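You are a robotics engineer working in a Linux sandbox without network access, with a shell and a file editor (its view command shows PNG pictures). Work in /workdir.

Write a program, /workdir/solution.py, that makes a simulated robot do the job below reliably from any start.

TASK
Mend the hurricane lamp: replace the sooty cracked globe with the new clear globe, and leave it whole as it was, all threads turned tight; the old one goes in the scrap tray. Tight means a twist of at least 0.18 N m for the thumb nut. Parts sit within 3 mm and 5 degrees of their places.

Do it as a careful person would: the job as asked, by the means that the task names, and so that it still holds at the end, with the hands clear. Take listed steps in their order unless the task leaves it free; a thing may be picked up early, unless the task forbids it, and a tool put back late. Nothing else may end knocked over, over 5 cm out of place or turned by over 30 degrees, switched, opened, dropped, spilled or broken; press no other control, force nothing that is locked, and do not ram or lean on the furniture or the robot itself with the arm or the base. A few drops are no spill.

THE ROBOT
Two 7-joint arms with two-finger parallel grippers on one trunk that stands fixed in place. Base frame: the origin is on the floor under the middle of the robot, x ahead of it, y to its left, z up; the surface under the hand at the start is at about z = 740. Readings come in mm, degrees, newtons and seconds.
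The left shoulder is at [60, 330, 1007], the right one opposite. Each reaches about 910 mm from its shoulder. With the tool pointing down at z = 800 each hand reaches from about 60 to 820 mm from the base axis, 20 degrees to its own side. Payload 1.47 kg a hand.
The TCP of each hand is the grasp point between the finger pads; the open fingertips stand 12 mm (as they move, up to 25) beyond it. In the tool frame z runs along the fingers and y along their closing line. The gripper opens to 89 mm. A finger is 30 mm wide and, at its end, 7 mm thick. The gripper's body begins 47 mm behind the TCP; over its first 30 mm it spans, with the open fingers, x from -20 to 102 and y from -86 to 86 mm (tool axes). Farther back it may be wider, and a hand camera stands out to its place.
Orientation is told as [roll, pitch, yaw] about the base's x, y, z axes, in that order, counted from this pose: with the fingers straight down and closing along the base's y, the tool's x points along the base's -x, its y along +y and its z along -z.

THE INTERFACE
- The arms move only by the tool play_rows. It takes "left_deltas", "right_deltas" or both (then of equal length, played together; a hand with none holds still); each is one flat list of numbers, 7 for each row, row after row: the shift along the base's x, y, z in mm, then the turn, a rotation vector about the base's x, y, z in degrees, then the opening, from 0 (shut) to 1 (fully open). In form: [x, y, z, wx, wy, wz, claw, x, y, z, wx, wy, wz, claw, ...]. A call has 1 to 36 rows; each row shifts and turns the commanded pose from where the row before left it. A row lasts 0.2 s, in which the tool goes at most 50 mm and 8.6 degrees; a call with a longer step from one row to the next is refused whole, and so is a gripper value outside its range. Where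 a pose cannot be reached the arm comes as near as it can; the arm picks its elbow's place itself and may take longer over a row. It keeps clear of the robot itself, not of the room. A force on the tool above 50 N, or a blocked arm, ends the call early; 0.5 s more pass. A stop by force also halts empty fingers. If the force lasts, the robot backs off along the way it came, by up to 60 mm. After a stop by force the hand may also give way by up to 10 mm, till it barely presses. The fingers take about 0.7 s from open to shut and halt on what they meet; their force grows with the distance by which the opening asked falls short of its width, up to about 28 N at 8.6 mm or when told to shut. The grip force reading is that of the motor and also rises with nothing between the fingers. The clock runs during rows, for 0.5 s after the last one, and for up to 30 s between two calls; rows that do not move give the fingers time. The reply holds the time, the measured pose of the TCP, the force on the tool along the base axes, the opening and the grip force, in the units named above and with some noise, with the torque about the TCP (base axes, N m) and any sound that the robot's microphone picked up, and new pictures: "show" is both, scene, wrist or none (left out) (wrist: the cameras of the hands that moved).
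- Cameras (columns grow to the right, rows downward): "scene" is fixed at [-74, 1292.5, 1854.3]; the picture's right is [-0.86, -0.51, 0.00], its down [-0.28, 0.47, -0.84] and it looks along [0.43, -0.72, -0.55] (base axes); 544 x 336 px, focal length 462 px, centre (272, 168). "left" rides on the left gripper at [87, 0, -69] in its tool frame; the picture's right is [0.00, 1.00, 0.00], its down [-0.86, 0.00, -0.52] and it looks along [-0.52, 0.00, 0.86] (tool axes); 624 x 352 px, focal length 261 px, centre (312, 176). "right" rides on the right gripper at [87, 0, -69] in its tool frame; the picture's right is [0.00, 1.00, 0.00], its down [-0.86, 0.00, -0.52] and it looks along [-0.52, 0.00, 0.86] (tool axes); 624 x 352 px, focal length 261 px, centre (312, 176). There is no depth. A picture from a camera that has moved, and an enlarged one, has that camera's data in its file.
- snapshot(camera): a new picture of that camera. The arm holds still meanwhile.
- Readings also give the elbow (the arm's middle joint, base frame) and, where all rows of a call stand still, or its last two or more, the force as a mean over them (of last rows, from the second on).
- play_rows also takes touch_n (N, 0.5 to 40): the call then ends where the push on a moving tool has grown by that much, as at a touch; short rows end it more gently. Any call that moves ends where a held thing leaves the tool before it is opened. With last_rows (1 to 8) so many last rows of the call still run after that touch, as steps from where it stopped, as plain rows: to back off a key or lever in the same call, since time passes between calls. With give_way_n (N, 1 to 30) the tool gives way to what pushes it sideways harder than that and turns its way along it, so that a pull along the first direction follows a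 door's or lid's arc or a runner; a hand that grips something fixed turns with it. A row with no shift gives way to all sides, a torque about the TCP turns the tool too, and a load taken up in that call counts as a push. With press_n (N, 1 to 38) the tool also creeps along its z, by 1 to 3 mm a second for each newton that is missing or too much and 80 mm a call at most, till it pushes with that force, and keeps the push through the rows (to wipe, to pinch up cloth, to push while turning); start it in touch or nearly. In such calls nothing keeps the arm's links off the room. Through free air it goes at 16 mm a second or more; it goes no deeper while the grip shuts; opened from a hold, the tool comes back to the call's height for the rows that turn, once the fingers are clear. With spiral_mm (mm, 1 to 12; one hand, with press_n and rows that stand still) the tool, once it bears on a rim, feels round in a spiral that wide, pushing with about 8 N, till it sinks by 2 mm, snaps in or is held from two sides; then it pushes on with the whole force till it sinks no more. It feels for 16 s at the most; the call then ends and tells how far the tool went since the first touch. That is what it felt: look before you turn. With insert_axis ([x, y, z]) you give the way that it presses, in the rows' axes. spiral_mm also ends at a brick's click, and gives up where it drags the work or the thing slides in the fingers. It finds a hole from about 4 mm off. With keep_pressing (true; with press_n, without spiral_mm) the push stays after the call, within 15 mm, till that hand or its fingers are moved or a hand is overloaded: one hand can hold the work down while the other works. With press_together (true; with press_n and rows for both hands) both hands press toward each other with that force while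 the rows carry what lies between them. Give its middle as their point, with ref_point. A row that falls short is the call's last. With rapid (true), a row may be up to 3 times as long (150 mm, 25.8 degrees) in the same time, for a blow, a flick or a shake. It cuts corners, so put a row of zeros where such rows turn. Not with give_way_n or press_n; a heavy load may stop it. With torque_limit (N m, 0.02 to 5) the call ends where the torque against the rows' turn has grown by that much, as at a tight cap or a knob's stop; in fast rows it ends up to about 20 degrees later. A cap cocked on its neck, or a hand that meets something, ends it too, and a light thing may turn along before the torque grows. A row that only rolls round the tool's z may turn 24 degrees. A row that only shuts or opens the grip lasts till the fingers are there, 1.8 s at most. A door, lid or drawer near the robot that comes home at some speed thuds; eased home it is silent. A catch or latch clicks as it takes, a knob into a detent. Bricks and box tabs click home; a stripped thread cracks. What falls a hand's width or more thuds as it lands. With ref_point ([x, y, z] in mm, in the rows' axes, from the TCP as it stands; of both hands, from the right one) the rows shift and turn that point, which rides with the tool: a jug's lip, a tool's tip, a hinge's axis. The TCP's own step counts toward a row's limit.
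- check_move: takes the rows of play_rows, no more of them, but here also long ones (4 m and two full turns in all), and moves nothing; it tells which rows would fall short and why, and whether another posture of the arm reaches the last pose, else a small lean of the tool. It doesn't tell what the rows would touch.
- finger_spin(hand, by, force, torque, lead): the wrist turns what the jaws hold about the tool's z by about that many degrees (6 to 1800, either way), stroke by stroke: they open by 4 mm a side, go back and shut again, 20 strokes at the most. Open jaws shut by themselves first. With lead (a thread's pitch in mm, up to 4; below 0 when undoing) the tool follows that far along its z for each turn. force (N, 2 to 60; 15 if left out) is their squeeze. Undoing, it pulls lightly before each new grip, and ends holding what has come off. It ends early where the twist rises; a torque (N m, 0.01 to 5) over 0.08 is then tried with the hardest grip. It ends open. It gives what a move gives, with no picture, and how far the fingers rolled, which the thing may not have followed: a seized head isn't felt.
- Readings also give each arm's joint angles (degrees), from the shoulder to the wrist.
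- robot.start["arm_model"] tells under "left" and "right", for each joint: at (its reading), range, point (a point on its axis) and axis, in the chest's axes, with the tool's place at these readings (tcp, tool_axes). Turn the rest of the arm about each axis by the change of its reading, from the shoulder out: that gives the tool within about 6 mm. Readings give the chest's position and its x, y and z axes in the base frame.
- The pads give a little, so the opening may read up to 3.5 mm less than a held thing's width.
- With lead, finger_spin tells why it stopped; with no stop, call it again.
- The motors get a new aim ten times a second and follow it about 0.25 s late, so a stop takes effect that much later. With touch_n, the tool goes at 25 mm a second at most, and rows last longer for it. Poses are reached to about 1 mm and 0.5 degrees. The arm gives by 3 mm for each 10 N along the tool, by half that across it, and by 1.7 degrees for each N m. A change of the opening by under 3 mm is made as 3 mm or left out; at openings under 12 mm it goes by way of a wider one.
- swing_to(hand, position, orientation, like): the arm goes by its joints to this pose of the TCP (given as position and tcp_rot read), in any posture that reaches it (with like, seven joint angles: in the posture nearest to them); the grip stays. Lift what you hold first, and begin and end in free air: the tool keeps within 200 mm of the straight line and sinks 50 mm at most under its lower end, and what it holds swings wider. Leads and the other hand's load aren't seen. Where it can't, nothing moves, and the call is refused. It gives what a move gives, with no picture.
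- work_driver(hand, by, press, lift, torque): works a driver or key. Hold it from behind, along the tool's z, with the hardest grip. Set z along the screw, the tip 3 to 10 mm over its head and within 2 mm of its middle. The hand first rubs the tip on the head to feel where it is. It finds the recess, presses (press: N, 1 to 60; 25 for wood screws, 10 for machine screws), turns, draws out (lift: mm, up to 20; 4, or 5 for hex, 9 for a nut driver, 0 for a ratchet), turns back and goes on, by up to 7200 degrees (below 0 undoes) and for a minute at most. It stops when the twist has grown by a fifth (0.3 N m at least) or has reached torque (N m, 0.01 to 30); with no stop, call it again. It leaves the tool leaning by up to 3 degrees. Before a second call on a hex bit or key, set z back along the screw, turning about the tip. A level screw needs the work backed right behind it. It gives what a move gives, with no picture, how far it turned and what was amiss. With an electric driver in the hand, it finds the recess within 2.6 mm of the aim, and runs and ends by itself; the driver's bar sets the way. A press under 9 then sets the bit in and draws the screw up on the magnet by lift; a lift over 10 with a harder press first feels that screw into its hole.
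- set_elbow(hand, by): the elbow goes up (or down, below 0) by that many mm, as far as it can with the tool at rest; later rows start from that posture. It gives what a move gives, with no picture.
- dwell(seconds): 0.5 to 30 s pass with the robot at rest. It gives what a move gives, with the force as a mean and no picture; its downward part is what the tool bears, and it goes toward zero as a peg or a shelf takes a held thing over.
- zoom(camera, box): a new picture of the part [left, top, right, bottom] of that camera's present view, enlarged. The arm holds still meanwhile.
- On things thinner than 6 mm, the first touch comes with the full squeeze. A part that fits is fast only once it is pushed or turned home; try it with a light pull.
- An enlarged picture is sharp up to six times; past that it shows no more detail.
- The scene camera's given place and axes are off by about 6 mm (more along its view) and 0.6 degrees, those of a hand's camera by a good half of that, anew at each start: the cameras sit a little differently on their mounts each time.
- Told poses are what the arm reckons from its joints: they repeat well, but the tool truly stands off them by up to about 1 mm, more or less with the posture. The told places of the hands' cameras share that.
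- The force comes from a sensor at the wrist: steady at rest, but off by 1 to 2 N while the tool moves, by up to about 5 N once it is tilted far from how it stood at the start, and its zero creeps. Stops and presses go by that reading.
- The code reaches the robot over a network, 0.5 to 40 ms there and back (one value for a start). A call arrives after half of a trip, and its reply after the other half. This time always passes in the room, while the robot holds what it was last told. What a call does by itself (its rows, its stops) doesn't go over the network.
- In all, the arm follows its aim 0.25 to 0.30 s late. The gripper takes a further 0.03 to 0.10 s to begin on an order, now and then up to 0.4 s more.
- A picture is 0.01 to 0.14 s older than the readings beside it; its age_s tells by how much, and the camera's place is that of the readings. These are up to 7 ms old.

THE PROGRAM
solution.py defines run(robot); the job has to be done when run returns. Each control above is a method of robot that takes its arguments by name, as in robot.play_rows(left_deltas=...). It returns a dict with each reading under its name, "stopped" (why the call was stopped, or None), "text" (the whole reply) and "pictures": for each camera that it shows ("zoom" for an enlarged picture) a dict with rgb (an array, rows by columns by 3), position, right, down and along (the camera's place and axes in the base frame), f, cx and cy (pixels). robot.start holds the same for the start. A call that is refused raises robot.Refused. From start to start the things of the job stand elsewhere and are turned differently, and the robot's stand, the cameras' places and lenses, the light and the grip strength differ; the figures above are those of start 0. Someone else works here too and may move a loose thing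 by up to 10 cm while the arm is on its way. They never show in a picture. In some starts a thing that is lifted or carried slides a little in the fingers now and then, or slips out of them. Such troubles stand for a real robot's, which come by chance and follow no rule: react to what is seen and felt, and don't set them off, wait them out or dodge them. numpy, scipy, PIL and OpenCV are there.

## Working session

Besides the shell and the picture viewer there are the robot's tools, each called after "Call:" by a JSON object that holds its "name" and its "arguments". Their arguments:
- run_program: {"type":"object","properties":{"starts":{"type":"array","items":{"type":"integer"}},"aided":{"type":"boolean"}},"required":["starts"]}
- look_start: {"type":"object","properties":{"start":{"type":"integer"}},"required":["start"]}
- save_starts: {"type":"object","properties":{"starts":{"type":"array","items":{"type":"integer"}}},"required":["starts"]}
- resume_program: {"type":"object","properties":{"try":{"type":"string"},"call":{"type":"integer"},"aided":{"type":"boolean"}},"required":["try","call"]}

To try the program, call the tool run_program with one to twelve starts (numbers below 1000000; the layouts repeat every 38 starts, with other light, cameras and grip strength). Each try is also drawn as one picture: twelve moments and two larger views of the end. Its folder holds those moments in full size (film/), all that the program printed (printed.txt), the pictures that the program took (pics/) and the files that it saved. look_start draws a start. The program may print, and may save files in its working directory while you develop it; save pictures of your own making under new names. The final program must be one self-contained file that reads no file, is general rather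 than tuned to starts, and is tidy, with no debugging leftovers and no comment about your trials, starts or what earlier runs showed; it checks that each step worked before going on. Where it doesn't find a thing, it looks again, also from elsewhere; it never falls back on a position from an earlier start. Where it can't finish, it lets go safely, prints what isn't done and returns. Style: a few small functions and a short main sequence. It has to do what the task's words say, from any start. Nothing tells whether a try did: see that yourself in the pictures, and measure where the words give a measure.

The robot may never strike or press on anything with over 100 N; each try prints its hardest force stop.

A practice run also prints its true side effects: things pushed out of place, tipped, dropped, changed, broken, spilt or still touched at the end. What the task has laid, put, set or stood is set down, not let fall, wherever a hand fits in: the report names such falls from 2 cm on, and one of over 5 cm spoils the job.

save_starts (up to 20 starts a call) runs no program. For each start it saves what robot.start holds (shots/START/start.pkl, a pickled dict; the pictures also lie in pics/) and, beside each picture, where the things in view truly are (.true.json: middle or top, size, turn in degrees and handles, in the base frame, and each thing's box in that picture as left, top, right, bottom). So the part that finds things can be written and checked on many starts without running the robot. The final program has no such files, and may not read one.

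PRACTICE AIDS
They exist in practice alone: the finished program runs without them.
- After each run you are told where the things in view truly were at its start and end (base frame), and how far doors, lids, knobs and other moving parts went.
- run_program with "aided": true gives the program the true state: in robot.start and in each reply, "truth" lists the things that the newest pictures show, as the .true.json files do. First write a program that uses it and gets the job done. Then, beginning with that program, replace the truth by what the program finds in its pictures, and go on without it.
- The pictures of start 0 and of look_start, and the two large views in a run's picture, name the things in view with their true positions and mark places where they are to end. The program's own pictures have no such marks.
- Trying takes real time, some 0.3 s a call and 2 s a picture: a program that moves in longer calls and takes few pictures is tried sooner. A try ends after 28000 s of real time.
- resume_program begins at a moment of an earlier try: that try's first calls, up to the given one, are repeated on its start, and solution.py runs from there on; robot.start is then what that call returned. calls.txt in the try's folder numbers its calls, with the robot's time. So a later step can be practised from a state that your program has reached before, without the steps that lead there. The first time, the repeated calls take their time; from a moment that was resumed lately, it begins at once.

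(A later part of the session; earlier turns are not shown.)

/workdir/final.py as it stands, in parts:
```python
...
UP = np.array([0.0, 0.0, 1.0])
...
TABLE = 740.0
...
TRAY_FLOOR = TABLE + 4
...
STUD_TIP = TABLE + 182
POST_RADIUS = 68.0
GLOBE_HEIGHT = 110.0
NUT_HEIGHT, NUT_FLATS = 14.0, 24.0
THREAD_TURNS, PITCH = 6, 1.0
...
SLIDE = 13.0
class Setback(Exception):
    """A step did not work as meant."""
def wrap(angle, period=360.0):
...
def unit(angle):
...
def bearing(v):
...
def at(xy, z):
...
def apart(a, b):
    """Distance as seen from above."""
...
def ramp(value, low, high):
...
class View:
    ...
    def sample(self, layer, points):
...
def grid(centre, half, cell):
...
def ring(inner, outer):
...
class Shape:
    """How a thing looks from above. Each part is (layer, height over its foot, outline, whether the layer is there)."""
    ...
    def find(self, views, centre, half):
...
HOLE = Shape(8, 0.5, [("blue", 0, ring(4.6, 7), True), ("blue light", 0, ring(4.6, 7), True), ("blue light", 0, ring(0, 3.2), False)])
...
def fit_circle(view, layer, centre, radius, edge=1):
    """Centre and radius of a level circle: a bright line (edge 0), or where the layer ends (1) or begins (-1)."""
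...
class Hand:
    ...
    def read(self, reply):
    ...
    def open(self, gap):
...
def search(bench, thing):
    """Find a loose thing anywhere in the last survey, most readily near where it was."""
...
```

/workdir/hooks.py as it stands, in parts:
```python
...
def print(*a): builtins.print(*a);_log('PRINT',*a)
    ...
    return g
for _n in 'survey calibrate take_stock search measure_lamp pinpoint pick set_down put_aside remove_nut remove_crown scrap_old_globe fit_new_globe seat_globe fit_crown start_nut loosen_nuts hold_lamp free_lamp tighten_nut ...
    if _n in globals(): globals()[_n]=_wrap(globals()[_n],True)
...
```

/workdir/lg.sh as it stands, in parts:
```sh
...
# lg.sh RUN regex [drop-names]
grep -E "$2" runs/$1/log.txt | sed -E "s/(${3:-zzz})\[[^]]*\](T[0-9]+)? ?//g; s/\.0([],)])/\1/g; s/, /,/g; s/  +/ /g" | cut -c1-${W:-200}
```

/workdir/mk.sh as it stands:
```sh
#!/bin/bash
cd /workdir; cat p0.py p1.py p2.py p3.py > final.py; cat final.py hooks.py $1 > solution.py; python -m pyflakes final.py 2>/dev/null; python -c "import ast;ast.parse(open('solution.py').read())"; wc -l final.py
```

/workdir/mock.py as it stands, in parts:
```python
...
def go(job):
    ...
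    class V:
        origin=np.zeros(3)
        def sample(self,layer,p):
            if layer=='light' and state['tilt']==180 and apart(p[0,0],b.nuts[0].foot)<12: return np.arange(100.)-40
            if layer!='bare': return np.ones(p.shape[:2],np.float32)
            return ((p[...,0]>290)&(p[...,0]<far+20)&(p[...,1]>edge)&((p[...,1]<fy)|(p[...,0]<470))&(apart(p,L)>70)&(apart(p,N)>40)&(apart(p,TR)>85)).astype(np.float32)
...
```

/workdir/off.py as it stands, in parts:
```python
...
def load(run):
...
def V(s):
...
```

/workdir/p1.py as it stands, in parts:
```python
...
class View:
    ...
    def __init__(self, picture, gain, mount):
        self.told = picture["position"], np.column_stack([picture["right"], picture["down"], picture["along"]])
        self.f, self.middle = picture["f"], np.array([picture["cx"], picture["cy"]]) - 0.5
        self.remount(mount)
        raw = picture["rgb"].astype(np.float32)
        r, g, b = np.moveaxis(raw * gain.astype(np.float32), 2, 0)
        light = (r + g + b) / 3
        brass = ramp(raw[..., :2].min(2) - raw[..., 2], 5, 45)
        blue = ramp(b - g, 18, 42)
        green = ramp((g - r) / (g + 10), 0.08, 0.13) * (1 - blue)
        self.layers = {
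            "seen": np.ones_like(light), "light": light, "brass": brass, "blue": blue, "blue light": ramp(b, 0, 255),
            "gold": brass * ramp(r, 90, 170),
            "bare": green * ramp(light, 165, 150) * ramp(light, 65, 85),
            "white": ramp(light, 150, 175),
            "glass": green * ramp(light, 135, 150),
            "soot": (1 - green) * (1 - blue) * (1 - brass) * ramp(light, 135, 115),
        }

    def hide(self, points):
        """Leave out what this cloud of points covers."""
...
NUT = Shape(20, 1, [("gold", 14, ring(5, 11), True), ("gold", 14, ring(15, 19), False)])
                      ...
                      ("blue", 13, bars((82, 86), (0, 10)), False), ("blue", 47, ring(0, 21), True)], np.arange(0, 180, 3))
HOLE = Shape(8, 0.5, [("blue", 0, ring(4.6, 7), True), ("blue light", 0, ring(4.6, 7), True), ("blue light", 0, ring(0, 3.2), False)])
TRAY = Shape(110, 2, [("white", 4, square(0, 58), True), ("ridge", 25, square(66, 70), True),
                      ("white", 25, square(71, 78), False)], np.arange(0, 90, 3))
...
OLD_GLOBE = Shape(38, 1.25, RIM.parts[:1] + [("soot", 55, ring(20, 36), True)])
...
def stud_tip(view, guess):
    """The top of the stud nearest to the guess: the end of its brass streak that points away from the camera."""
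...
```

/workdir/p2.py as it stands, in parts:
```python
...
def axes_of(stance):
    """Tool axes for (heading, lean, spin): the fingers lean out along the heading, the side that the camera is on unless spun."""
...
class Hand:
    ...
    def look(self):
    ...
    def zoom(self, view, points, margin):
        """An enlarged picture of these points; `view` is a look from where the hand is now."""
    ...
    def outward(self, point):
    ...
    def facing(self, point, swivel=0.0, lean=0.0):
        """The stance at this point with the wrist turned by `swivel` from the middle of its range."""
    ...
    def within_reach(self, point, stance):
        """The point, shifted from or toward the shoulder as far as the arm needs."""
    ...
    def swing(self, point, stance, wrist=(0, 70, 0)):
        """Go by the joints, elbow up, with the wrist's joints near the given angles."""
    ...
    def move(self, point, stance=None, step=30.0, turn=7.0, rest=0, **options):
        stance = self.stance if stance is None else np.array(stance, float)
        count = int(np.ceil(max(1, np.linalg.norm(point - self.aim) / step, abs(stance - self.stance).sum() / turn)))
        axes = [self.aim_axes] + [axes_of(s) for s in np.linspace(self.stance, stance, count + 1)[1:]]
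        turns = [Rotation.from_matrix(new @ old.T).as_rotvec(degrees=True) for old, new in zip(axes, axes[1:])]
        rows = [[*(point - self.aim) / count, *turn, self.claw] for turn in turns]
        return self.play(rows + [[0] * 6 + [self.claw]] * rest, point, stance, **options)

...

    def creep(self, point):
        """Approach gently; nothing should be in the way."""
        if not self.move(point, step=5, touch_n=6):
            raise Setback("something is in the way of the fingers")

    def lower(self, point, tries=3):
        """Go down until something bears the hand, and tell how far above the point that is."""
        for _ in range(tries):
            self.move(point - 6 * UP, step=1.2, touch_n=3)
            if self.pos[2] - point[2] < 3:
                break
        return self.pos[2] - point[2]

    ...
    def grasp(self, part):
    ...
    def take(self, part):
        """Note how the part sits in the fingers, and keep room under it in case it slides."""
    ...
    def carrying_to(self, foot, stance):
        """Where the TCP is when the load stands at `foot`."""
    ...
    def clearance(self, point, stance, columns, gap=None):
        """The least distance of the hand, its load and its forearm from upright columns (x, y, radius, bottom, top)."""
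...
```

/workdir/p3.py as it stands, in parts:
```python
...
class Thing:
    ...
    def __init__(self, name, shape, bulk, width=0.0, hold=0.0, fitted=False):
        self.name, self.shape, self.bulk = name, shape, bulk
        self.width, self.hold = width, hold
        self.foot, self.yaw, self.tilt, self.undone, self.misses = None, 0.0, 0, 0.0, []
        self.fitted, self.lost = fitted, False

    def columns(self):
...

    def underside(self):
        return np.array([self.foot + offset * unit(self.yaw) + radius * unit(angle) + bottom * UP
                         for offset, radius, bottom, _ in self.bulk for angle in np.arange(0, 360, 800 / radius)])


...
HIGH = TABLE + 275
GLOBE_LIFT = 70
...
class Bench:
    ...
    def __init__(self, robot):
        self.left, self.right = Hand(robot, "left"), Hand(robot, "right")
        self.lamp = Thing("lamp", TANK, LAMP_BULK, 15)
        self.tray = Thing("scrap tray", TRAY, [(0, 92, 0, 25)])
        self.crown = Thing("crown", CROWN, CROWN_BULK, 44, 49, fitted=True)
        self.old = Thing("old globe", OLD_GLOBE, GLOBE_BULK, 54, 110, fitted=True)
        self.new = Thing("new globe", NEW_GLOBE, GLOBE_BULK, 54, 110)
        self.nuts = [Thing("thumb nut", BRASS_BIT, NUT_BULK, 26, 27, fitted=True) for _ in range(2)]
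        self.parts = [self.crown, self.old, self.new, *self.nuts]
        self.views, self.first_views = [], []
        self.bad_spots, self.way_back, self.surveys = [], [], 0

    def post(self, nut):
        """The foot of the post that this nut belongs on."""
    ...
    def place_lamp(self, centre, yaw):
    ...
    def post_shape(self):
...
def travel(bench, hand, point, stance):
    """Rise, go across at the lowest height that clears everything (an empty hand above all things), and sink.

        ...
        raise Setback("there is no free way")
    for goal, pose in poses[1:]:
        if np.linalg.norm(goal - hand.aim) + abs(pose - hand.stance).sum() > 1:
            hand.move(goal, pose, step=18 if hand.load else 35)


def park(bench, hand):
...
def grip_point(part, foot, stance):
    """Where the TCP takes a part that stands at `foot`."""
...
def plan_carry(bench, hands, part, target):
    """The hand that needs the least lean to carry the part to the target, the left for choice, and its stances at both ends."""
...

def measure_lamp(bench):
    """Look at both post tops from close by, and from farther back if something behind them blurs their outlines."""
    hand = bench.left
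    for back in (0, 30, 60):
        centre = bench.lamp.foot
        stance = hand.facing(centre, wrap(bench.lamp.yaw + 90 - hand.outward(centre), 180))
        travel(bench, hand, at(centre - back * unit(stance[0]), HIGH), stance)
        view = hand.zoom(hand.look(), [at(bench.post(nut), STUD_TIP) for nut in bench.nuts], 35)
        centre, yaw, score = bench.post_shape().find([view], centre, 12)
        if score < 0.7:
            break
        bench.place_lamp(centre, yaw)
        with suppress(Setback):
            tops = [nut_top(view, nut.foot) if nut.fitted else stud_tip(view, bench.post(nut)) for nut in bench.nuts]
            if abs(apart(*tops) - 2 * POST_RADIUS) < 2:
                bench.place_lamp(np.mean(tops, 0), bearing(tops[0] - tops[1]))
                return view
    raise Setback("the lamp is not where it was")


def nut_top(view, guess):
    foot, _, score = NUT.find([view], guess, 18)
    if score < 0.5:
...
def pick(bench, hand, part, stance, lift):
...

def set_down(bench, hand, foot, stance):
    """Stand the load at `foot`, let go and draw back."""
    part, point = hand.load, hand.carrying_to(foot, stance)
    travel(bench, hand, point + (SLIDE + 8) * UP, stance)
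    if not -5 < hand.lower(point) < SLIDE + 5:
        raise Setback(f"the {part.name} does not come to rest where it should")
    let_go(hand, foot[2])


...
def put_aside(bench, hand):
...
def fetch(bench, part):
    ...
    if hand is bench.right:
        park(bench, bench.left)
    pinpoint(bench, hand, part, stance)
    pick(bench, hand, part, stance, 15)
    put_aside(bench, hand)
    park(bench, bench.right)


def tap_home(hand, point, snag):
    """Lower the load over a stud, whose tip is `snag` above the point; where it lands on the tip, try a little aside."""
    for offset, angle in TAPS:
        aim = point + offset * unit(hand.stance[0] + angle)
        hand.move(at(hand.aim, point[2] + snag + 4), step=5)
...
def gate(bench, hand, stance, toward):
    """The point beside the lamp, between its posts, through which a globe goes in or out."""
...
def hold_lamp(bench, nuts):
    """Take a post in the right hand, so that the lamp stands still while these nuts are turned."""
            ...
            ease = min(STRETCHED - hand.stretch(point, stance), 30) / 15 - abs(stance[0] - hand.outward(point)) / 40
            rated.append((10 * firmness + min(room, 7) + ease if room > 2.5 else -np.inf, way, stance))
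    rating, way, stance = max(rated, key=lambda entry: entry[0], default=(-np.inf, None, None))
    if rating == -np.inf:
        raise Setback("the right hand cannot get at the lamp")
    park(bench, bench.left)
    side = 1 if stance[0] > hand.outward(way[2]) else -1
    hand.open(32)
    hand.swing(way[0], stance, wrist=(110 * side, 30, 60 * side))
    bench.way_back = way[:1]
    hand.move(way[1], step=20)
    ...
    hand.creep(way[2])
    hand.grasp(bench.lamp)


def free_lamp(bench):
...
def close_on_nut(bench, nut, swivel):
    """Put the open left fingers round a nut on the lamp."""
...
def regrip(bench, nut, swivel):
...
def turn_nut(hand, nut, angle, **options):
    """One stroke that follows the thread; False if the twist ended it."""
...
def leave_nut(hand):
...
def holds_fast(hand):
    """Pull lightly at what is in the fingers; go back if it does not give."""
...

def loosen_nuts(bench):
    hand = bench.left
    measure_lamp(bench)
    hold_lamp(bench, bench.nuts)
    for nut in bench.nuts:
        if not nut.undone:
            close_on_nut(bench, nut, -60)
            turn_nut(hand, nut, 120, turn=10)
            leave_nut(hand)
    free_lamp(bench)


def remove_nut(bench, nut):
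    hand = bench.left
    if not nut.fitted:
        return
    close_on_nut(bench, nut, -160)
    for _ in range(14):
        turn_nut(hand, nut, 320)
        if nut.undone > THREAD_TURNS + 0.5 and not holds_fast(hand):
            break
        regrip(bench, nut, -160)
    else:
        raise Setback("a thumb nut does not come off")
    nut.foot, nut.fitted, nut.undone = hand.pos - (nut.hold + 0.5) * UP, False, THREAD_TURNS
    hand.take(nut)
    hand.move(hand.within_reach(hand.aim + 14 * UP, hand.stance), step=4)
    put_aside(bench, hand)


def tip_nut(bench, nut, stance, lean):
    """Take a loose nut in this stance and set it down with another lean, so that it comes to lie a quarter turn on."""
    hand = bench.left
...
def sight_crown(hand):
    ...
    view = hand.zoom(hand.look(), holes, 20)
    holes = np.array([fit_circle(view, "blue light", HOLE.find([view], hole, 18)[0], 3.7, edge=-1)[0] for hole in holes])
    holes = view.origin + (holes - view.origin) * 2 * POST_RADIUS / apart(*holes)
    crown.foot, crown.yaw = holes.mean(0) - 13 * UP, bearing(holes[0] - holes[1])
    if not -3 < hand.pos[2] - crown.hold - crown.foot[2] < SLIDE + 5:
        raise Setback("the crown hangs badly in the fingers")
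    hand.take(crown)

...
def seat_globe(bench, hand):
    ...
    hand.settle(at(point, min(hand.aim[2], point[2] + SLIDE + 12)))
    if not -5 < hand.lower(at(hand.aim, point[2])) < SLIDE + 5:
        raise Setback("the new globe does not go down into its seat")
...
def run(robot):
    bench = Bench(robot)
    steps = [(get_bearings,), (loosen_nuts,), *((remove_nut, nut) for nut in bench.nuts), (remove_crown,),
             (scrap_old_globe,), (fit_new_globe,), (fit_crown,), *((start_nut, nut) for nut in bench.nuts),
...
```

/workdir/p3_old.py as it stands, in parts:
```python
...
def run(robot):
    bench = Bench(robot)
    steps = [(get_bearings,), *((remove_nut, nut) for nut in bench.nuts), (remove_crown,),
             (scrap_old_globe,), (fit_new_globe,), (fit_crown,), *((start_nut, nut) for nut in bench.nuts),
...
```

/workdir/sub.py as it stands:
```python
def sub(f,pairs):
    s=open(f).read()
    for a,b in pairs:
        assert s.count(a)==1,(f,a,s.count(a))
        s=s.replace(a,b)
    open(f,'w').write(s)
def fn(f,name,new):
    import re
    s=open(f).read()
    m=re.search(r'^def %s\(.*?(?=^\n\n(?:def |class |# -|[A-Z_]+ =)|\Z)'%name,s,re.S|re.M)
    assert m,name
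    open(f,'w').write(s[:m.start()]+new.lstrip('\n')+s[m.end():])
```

```bash
cd /workdir && python - <<'E'
import glob,re,collections
d=collections.defaultdict(list)
for r in sorted(glob.glob('runs/034_*')):
    ctx=[]
    for l in open(r+'/log.txt'):
        m=re.match(r'\s*[\d.]+ ( +)> (\w+)',l)
        if m: ctx=ctx[:len(m[1])-1]+[m[2]]
        m=re.match(r'\s*[\d.]+ ( +)lower .*?-> (\S+)',l)
        if m: d['/'.join(ctx[:len(m[1])-1])].append(round(float(m[2]),1))
for k,v in d.items(): print(k,sorted(v))
E
F='s/\.0([],)])/\1/g; s/, /,/g; s/  +/ /g; s/(sooty|clear|tray|nut)\[[^]]*\] ?//g; s/ J \[.*//'; awk '/> fit_crown/{f=1} f' runs/034_start57/log.txt | grep -v 'stud_tip\|place_lamp\|zoom' | head -64 | tail -54| grep -v settle | sed -E "$F" | cut -c1-150
```

```text
remove_nut/put_aside/set_down [-2.3, -2.2, -2.1, -1.9, -1.8, -1.8, -1.7, -1.7, -1.6, -1.5, -1.5, -1.1, -1.1, -1.1, -1.1, -1.1, -0.9, -0.9, -0.8, -0.7, -0.5, 2.7]
remove_crown/put_aside/set_down [-1.0, -0.8, -0.8, -0.7, -0.6, -0.4, -0.4, -0.3, 2.7, 2.9, 3.4]
scrap_old_globe [-4.0, -0.2, -0.1, -0.1, -0.0, 0.1, 0.1, 0.1, 0.1, 0.8, 2.6]
fit_new_globe/seat_globe [-0.3, -0.2, -0.1, 0.0, -0.0, -0.0, 0.0, 0.1, 0.2, 0.3, 0.4, 0.8]
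stand_clear/put_aside/set_down [-0.1, 0.0, 0.1, 0.2, 2.5, 7.6]
fit_crown/tap_home [0.0, 0.1, 0.1, 0.2, 0.3, 0.6, 1.2, 1.4, 1.6, 21.0, 21.4, 21.5, 21.6, 21.6, 21.7, 21.7, 21.7, 21.8, 21.8, 21.8]
start_nut/tap_home [-0.7, -0.4, -0.4, -0.3, -0.2, 0.0, 0.1, 0.2, 0.4, 0.4, 0.5, 0.5, 0.6, 0.6, 0.6, 0.7, 2.8, 2.8, 4.7, 4.9, 7.9, 8.0, 8.0, 8.0, 8.1]
 480.1 find POSTS [604.58,25.12,740] 12 -> ([604.58,25.12,740],60,0.993)
 480.1 PIC 40 call 317 snapshot tank[605,24,831,-120] crown[604,26,990,-119]T5 
 480.1 find HOLE [638.81,83.71,979] 18 -> ([640.31,83.21,979],0,0.5)
 480.1 fit_circle blue light [640.31,83.21,979] 3.7 -> ([640.3,82.7,979],3.61)
 480.1 find HOLE [570.44,-33.85,979] 18 -> ([587.44,-28.35,979],0,0.365)
 480.1 fit_circle blue light [587.44,-28.35,979] 3.7 -> ([589.32,-28.04,979],3.04)
 481.9 > tap_home L [601.6,17.85,959.2] 16.0
 488.5 lower L [600.22,17.71,959.2] -> 21.8 pos [600.4,17.9,981] F [0.1,-0.3,0.8] tw 0.02 gap 43.7
 495.0 lower L [603.15,19.62,959.2] -> 21.8 pos [603.1,19.5,981] F [-0.2,-0.4,1.5] tw 0 gap 43.7
 501.3 lower L [599.38,18.59,959.2] -> 21.6 pos [599.6,18.4,980.8] F [0.3,-0.3,1.5] tw 0.03 gap 43.7
 507.7 lower L [602.9,20.84,959.2] -> 21.8 pos [603.3,20.2,981] F [-0.3,-0.5,1.4] tw 0 gap 43.7
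 513.9 lower L [599.13,15.17,959.2] -> 21.5 pos [599.9,15.2,980.7] F [0.3,-0.3,0.9] tw 0.02 gap 43.7
 518.8 lower L [604.04,18.02,959.2] -> 21.7 pos [604.3,17.9,980.9] F [-0.4,-0.2,1.3] tw 0 gap 43.7
 522.9 lower L [600.14,18.9,959.2] -> 21.6 pos [600.1,18.4,980.8] F [0.1,-0.2,1.3] tw 0.02 gap 43.7
 529.2 lower L [604.02,19.92,959.2] -> 21.7 pos [604.6,20.4,980.9] F [-0.3,-0.5,0.9] tw 0 gap 43.7
 535.6 lower L [600.51,18.9,959.2] -> 21.7 pos [601,18.5,980.9] F [0.3,-0.6,0.9] tw 0.04 gap 43.7
 541.7 lower L [602.14,20.99,959.2] -> 21.4 pos [602.3,20.2,980.6] F [0.1,-0.3,1.1] tw 0.02 gap 43.7
 548.5 lower L [601.1,16.33,959.2] -> 21.0 pos [601,16.3,980.2] F [-0.2,-0.4,1.5] tw 0.01 gap 43.7
 548.5 PRINT fit crown: the crown does not go down over the stud
 548.5 > stand_clear 
 549.9 > put_aside L
 549.9 free_spot L crown 0 -> ([600,210,740],[-12.53,0,0])
 549.9 > set_down L [600,210,740] [-12.53,0,0]
 560.4 lower L [600.45,202.24,801.2] -> 2.5 pos [600.1,202.9,803.7] F [0,-0.1,0.6] tw 0.02 gap 43.7
 564.5 > free_lamp 
 564.5 > survey 
 575.4 PIC 42 call 407 snapshot tank[605,24,831,-120] crown[599,204,776,-100] 
 577.0 PIC 43 call 409 snapshot tank[605,24,831,-120] crown[599,204,776,-100] 
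 579.8 PIC 44 call 411 snapshot tank[605,24,831,-120] crown[599,204,776,-100] 
 581.2 PIC 45 call 413 snapshot tank[605,24,831,-120] crown[599,204,776,-100] 
 581.2 find TANK (_,_,_,_) [560,170,740] 520 -> ([602,29,740],0,0.573)
 581.2 find POSTS (_,_,_,_) [602,29,740] 15 -> ([605,24.5,740],60,0.699)
 581.2 > take_stock 
 581.2 > search scrap tray
 581.2 > search crown
 581.2 > search old globe
 581.2 > search thumb nut
 581.2 > search thumb nut
 581.2 > fit_crown 
 581.2 > remove_crown 
 581.2 > pinpoint L crown [-13.03,0,0]
 601.2 PIC 46 call 418 snapshot tank[605,24,831,-120] crown[599,204,776,-100] 
 601.2 find CROWN [596,206,740] 30 -> ([600,206,740],81,0.894)
```

```bash
cd /workdir && python off.py 2 1 034_start57 40 41; grep -h 'find HOLE' runs/034_*/log.txt | sed -E 's/.*,([0-9.]+)\)$/\1/' | tr '\n' ' '; grep -h 'fit_circle blue light' runs/034_*/log.txt | sed -E 's/.*,([0-9.]+)\)$/\1/' | tr '\n' ' '; grep -h -B1 'find HOLE' runs/034_*/log.txt | grep -o 'crown\[[^ ]*'
```

```text
0.557 0.569 0.626 0.6 0.502 0.53 0.545 0.501 0.5 0.365 0.525 0.5 0.536 0.553 0.547 0.529 0.538 0.499 0.514 0.49 3.91 3.9 3.88 3.88 3.83 3.78 3.78 3.91 3.61 3.04 3.7 3.73 3.73 3.76 3.79 3.9 3.68 3.86 3.73 3.74 
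```

View /workdir/v/a.png

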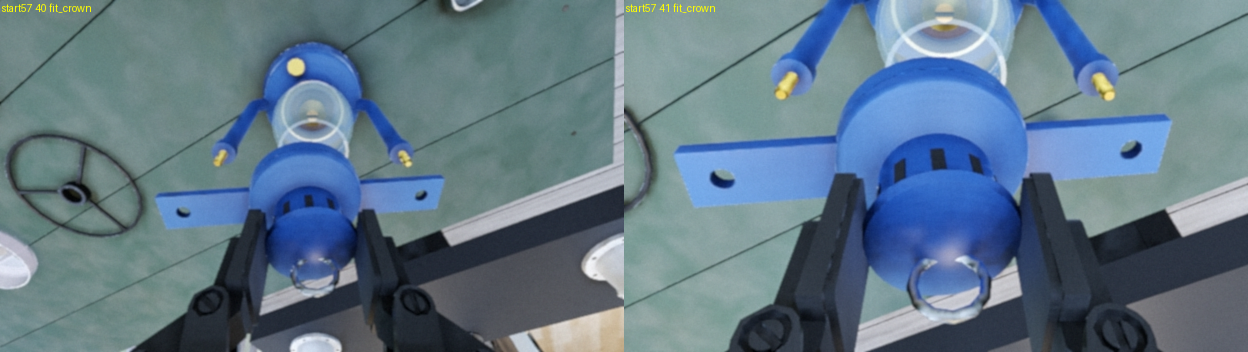

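```bash
cd /workdir && cat > t3.py <<'E'
from off import *
H2=Shape(8,0.5,[("paint",0,ring(4.6,7),True),("paint",0,ring(0,3.2),False)])
for run in sorted(glob.glob('runs/033*')+glob.glob('runs/034*')):
    S=load(run[5:]);L=open(run+'/log.txt').read().split('\n')
    for i,s in enumerate(S):
        if not(s['zoom'] and s['tag']=='fit_crown'): continue
        k=next(n for n,l in enumerate(L) if 'PIC %d '%i in l)
        import re
        g=[np.array(eval(re.search(r'HOLE (\[.*?\])',l)[1])) for l in L[k:k+6] if 'find HOLE' in l]
        v=V(s);v.layers['paint']=v.layers['blue']*ramp(v.layers['blue light']*255,110,160)
        f=[H2.find([v],h,18) for h in g];c=[fit_circle(v,'blue light',p[0],3.7,edge=-1) for p in f]
        holes=np.array([a for a,_ in c]);holes=v.origin+(holes-v.origin)*136/apart(*holes)
        print(run[5:],['%.2f'%p[2] for p in f],['%.2f'%r for _,r in c],((holes.mean(0)-s['pos'])@s['axes']).round(1),np.percentile(v.sample('blue light',grid(f[0][0],7,0.5)),80).round(2))
E
python t3.py
```

```text
034_start41 ['0.99', '0.99'] ['3.91', '3.90'] [-2.1  0.4 35.7] 0.81
034_start45 ['0.99', '0.99'] ['3.88', '3.89'] [ 0.1 -1.2 35.3] 0.96
034_start47 ['0.98', '0.98'] ['3.82', '3.79'] [ 1.7  1.4 35.9] 0.9
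034_start55 ['0.99', '0.99'] ['3.78', '3.92'] [-1.4  1.2 35.7] 0.77
034_start57 ['0.98', '0.52'] ['3.60', '3.04'] [-2.2 -7.5 48.2] 0.88
034_start57 ['0.99', '0.99'] ['3.70', '3.73'] [-0.6 -0.1 36.7] 0.85
034_start67 ['0.99', '0.99'] ['3.73', '3.77'] [-1.8 -0.7 37.1] 0.89
034_start75 ['0.99', '0.99'] ['3.79', '3.90'] [-0.8 -0.2 36.1] 0.82
034_start82 ['0.99', '0.99'] ['3.68', '3.85'] [-0.2  1.  37. ] 0.78
034_start89 ['0.99', '0.99'] ['3.73', '3.74'] [-0.7 -0.4 36.4] 0.81
```

```bash
cd /workdir && python - <<'E'
from sub import *
sub('p1.py',[('''HOLE = Shape(8, 0.5, [("blue", 0, ring(4.6, 7), True), ("blue light", 0, ring(4.6, 7), True), ("blue light", 0, ring(0, 3.2), False)])''',
'''HOLE = Shape(8, 0.5, [("paint", 0, ring(4.6, 7), True), ("paint", 0, ring(0, 3.2), False)])'''),
('''            "gold": brass''','''            "paint": blue * ramp(b, 110, 160),
            "gold": brass''')])
sub('p2.py',[('''        count = int(np.ceil(max(1, np.linalg.norm(point - self.aim) / step, abs(stance - self.stance).sum() / turn)))
        axes = [self.aim_axes] + [axes_of(s) for s in np.linspace(self.stance, stance, count + 1)[1:]]
''','''        askew = Rotation.from_matrix(self.aim_axes @ axes_of(self.stance).T).as_rotvec(degrees=True)
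        angle = abs(stance - self.stance).sum() + np.linalg.norm(askew)
        count = int(np.ceil(max(1, np.linalg.norm(point - self.aim) / step, angle / turn)))
        axes = [Rotation.from_rotvec(rest_of, degrees=True).as_matrix() @ axes_of(passed)
                for rest_of, passed in zip(np.linspace(askew, 0, count + 1), np.linspace(self.stance, stance, count + 1))]
'''),
('''    def creep(self, point):
        """Approach gently; nothing should be in the way."""
        if not self.move(point, step=5, touch_n=6):
            raise Setback("something is in the way of the fingers")
''','''    def creep(self, point, touch=6):
        """Approach gently; nothing should be in the way."""
        if not self.move(point, step=5, touch_n=touch):
            raise Setback(f"something is in the way of the {self.side} hand")
'''),
('''            self.move(point - 6 * UP, step=1.2, touch_n=3)
            if self.pos[2]''','''            if self.move(point - 7 * UP, step=1.2, touch_n=3):
                raise Setback(f"nothing bears the {self.load.name}")
            if self.pos[2]''')])
sub('p3.py',[('''    for goal, pose in poses[1:]:
        if np.linalg.norm(goal - hand.aim) + abs(pose - hand.stance).sum() > 1:
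            hand.move(''','''    for goal, pose in poses[1:]:
        if goal is there[0] and hand.aim[2] > goal[2] + 15 < HIGH:
            hand.creep(goal, touch=15)
        elif np.linalg.norm(goal - hand.aim) + abs(pose - hand.stance).sum() > 1:
            hand.move('''.replace("hand.aim[2] > goal[2] + 15 < HIGH","goal[2] + 15 < min(hand.aim[2], HIGH)")),
('''    if not -5 < hand.lower(point) < SLIDE + 5:
        raise Setback(f"the {part.name} does not come''','''    if hand.lower(point) > SLIDE + 5:
        raise Setback(f"the {part.name} does not come'''),
('''    if not -5 < hand.lower(at(hand.aim, point[2])) < SLIDE + 5:''','''    if hand.lower(at(hand.aim, point[2])) > SLIDE + 5:'''),
('''        self.fitted, self.lost = fitted, False
''','''        self.fitted, self.lost, self.stiff = fitted, False, fitted
'''),
('''    def underside(self):
        return np.array([self.foot + offset * unit(self.yaw) + radius * unit(angle) + bottom * UP
''','''    def underside(self):
        return np.array([self.foot + offset * unit(self.yaw) + radius * unit(angle) + bottom * UP
''')])
fn('p3.py','measure_lamp','''
def measure_lamp(bench):
    """Look at both post tops from close by, and from other places if a loose nut lies behind one of them."""
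    hand = bench.left
    for back in (0, 35, 70):
        centre = bench.lamp.foot
        stance = hand.facing(centre, wrap(bench.lamp.yaw + 90 - hand.outward(centre), 180))
        travel(bench, hand, at(centre - back * unit(stance[0]), HIGH), stance)
        view = hand.zoom(hand.look(), [at(bench.post(nut), STUD_TIP) for nut in bench.nuts], 35)
        for nut in bench.nuts:
            if not nut.fitted:
                view.hide(np.array([nut.foot + 19 * unit(angle) + z * UP for angle in range(0, 360, 45) for z in (0, 20)]))
        centre, yaw, score = bench.post_shape().find([view], centre, 12)
        if score > 0.7:
            bench.place_lamp(centre, yaw)
            with suppress(Setback):
                tops = [nut_top(view, nut.foot) if nut.fitted else stud_tip(view, bench.post(nut)) for nut in bench.nuts]
                if abs(apart(*tops) - 2 * POST_RADIUS) < 2:
                    bench.place_lamp(np.mean(tops, 0), bearing(tops[0] - tops[1]))
                    return view
    raise Setback("the lamp is not where it was")
''')
fn('p3.py','pinpoint','''
def sight_nut(hand, view, nut, foot):
    """The true foot of a nut seen near `foot`. Its top face tells which way up it lies: the collar casts a shadow."""
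    nut.tilt = 90
    if nut.fitted or NUT.find([view], foot, 8)[2] > 0.8:
        view = hand.zoom(view, foot + NUT_HEIGHT * UP, 30)
        foot = nut_top(view, foot)
        face = view.sample("light", foot + np.array([[r * unit(a) for a in range(0, 360, 4)] for r in (5, 6, 7)]))
        nut.tilt = 0 if nut.fitted or np.percentile(face, 5) > 0.5 * np.median(face) else 180
    return foot


def pinpoint(bench, hand, part, stance):
    """Bring the open hand close over a part and measure where and how it stands; look again if it is not where it was."""
    hand.open(part.width + 18)
    rise = 35 if part in bench.nuts else 70 if part is bench.crown else 50
    for tolerance in (6, 2.5, 2.5, 2.5, 2.5, 2.5):
        travel(bench, hand, grip_point(part, part.foot, stance) - rise * axes_of(stance)[:, 2], stance)
        view = hand.look()
        foot, yaw, score = part.shape.find([view], part.foot, 12 if part.fitted else 30)
        if score < 0.3:
            break
        if part in bench.nuts:
            foot = sight_nut(hand, view, part, foot)
        elif part is bench.crown:
            part.yaw += wrap(yaw - part.yaw, 180)
        elif hand is bench.left:
            rim = foot + GLOBE_HEIGHT * UP
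            foot = fit_circle(hand.zoom(view, rim, 35), "light", rim, 25.7, edge=0)[0]
        elif apart(foot, part.foot) < 12:
            return
        shift, part.foot = apart(foot, part.foot), at(foot, part.foot[2])
        if shift < tolerance:
            return
    part.misses.append(part.foot)
    raise Setback(f"the {part.name} is not where it was")
''')
sub('p3.py',[('''    rating, way, stance = max(rated, key=lambda entry: entry[0], default=(-np.inf, None, None))
    if rating == -np.inf:
        raise Setback("the right hand cannot get at the lamp")
    park(bench, bench.left)
    side = 1 if stance[0] > hand.outward(way[2]) else -1
    hand.open(32)
    hand.swing(way[0], stance, wrist=(110 * side, 30, 60 * side))
    bench.way_back''','''    park(bench, bench.left)
    hand.open(32)
    for _, way, stance in sorted(rated, key=lambda entry: -entry[0]):
        side = 1 if stance[0] > hand.outward(way[2]) else -1
        with suppress(Setback):
            hand.swing(way[0], stance, wrist=(110 * side, 30, 60 * side))
            break
    else:
        raise Setback("the right hand cannot get at the lamp")
    bench.failed_holds.append(way[0])
    bench.way_back'''),
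('''            rated.append((10 * firmness + min(room, 7) + ease if room > 2.5 else -np.inf, way, stance))
''','''            failures = sum(np.linalg.norm(way[0] - start) < 30 for start in bench.failed_holds)
            if room > 2.5:
                rated.append((10 * firmness + min(room, 7) + ease - 6 * failures, way, stance))
'''),
('''    hand.grasp(bench.lamp)
''','''    hand.grasp(bench.lamp)
    bench.failed_holds.pop()
'''),
("self.bad_spots, self.way_back, self.surveys = [], [], 0","self.bad_spots, self.failed_holds, self.way_back, self.surveys = [], [], [], 0"),
('''    holes = np.array([fit_circle(view, "blue light", HOLE.find([view], hole, 18)[0], 3.7, edge=-1)[0] for hole in holes])
''','''    holes = np.array([fit_circle(view, "blue light", HOLE.find([view], hole, 26)[0], 3.7, edge=-1)[0] for hole in holes])
'''),
('''    if not -3 < hand.pos[2] - crown.hold - crown.foot[2] < SLIDE + 5:
''','''    _, aside, below = (crown.foot - hand.pos) @ hand.axes
    if abs(aside) > 3 or not -3 < below - crown.hold < SLIDE + 5:
''')])
fn('p3.py','loosen_nuts','''
def loosen_nuts(bench):
    """Break the nuts that are stiff loose, while the right hand holds the lamp."""
    hand, nuts = bench.left, [nut for nut in bench.nuts if nut.stiff]
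    if nuts:
        measure_lamp(bench)
        hold_lamp(bench, nuts)
        for nut in nuts:
            close_on_nut(bench, nut, -60)
            turn_nut(hand, nut, 120, turn=10)
            nut.stiff = False
            leave_nut(hand)
        free_lamp(bench)
''')
fn('p3.py','remove_nut','''
def remove_nut(bench, nut):
    hand = bench.left
    if not nut.fitted:
        return
    loosen_nuts(bench)
    close_on_nut(bench, nut, -160)
    strokes = 0
    while nut.undone < THREAD_TURNS or holds_fast(hand):
        if strokes:
            regrip(bench, nut, -160)
        if strokes == 14 or not turn_nut(hand, nut, 320, torque_limit=0.13):
            nut.stiff = True
            raise Setback("a thumb nut binds")
        strokes += 1
    nut.foot, nut.fitted, nut.undone = hand.pos - (nut.hold + 0.5) * UP, False, THREAD_TURNS
    hand.take(nut)
    hand.move(hand.within_reach(hand.aim + 14 * UP, hand.stance), step=4)
    put_aside(bench, hand)
''')
fn('p3.py','scrap_old_globe','''
def sight_tray(bench, hand, stance):
    """Make sure of the tray from beside it, where the globe in the hand does not hide it."""
    tray, columns = bench.tray, bench.columns()
    points = [hand.within_reach(hand.carrying_to(at(tray.foot + span * unit(stance[0] + turn), TABLE + 100), stance), stance)
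              for span, turn in product((130, 95), (90, -90))]
    travel(bench, hand, min(points, key=lambda p: apart(p, hand.aim) - 30 * min(hand.clearance(p, stance, columns), 12)), stance)
    foot, _, score = TRAY.find([hand.look()], tray.foot, 130)
    if score < (0.25 if apart(foot, tray.foot) < 20 else 0.5):
        raise Setback("the scrap tray is not where it was")
    tray.foot = foot


def scrap_old_globe(bench):
    old, tray = bench.old, bench.tray
    if old.fitted or apart(old.foot, tray.foot) > 45:
        hand, start, end = plan_carry(bench, [bench.left, bench.right], old, at(tray.foot, TRAY_FLOOR))
        if hand is bench.right:
            pinpoint(bench, bench.left, old, plan_carry(bench, [bench.left], old, old.foot)[1])
            park(bench, bench.left)
        pinpoint(bench, hand, old, start)
        from_lamp = old.fitted
        pick(bench, hand, old, start, GLOBE_LIFT if from_lamp else 15)
        if from_lamp:
            hand.move(gate(bench, hand, start, tray.foot), step=15)
        sight_tray(bench, hand, end)
        set_down(bench, hand, at(tray.foot, TRAY_FLOOR), end, 23)
        if OLD_GLOBE.find([hand.look()], old.foot, 15)[2] < 0.25:
            raise Setback("the old globe does not stand in the tray")
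    park(bench, bench.right)
''')
sub('p3.py',[('''def set_down(bench, hand, foot, stance):
    """Stand the load at `foot`, let go and draw back."""
    part, point = hand.load, hand.carrying_to(foot, stance)
    travel(bench, hand, point + (SLIDE + 8) * UP, stance)
''','''def set_down(bench, hand, foot, stance, rim=0):
    """Stand the load at `foot`, inside a rim of that height, let go and draw back."""
    part, point = hand.load, hand.carrying_to(foot, stance)
    travel(bench, hand, point + (rim + SLIDE + 8) * UP, stance)
'''),
('''    steps = [(get_bearings,), (loosen_nuts,), *((remove_nut''','''    steps = [(get_bearings,), *((remove_nut''')])
sub('hooks.py',[("stand_up fetch","sight_tray fetch")])
E
./mk.sh; export OMP_NUM_THREADS=1 OPENBLAS_NUM_THREADS=1; python mock.py '[0]'
```

```text
1283 final.pymultiprocessing.pool.RemoteTraceback: 
"""
Traceback (most recent call last):
  File "/workdir/mock.py", line 73, in go
    try: f(b,*a)
         ~^^^^^^
  File "<string>", line 1125, in remove_crown
  File "<string>", line 735, in measure_lamp
AttributeError: 'V' object has no attribute 'hide'
"""

The above exception was the direct cause of the following exception:

Traceback (most recent call last):
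  File "/workdir/mock.py", line 82, in <module>
    res=Pool().map(go,[(s,k) for k in seeds for s in lay],1)
AttributeError: 'V' object has no attribute 'hide'
```

```bash
cd /workdir && python - <<'E'
from sub import *
sub('p3.py',[("TABLE + 100), stance), stance)","TABLE + 135), stance), stance)")])
sub('mock.py',[("        origin=np.zeros(3)\n","        origin=np.zeros(3)\n        def hide(self,p): pass\n")])
E
./mk.sh; export OMP_NUM_THREADS=1 OPENBLAS_NUM_THREADS=1; python mock.py '[0]'; sed -n '/^def travel/,/^def park/p' p3.py | tail -12
```

```text
1283 final.py
0 of 38 with notes; 0 fail
        if all(hand.way_clearance(a, b, columns) > least for a, b, least in zip(poses, poses[1:], margins)):
            break
    else:
        raise Setback("there is no free way")
    for goal, pose in poses[1:]:
        if goal is there[0] and goal[2] + 15 < min(hand.aim[2], HIGH):
            hand.creep(goal, touch=15)
        elif np.linalg.norm(goal - hand.aim) + abs(pose - hand.stance).sum() > 1:
            hand.move(goal, pose, step=18 if hand.load else 35)


def park(bench, hand):
```

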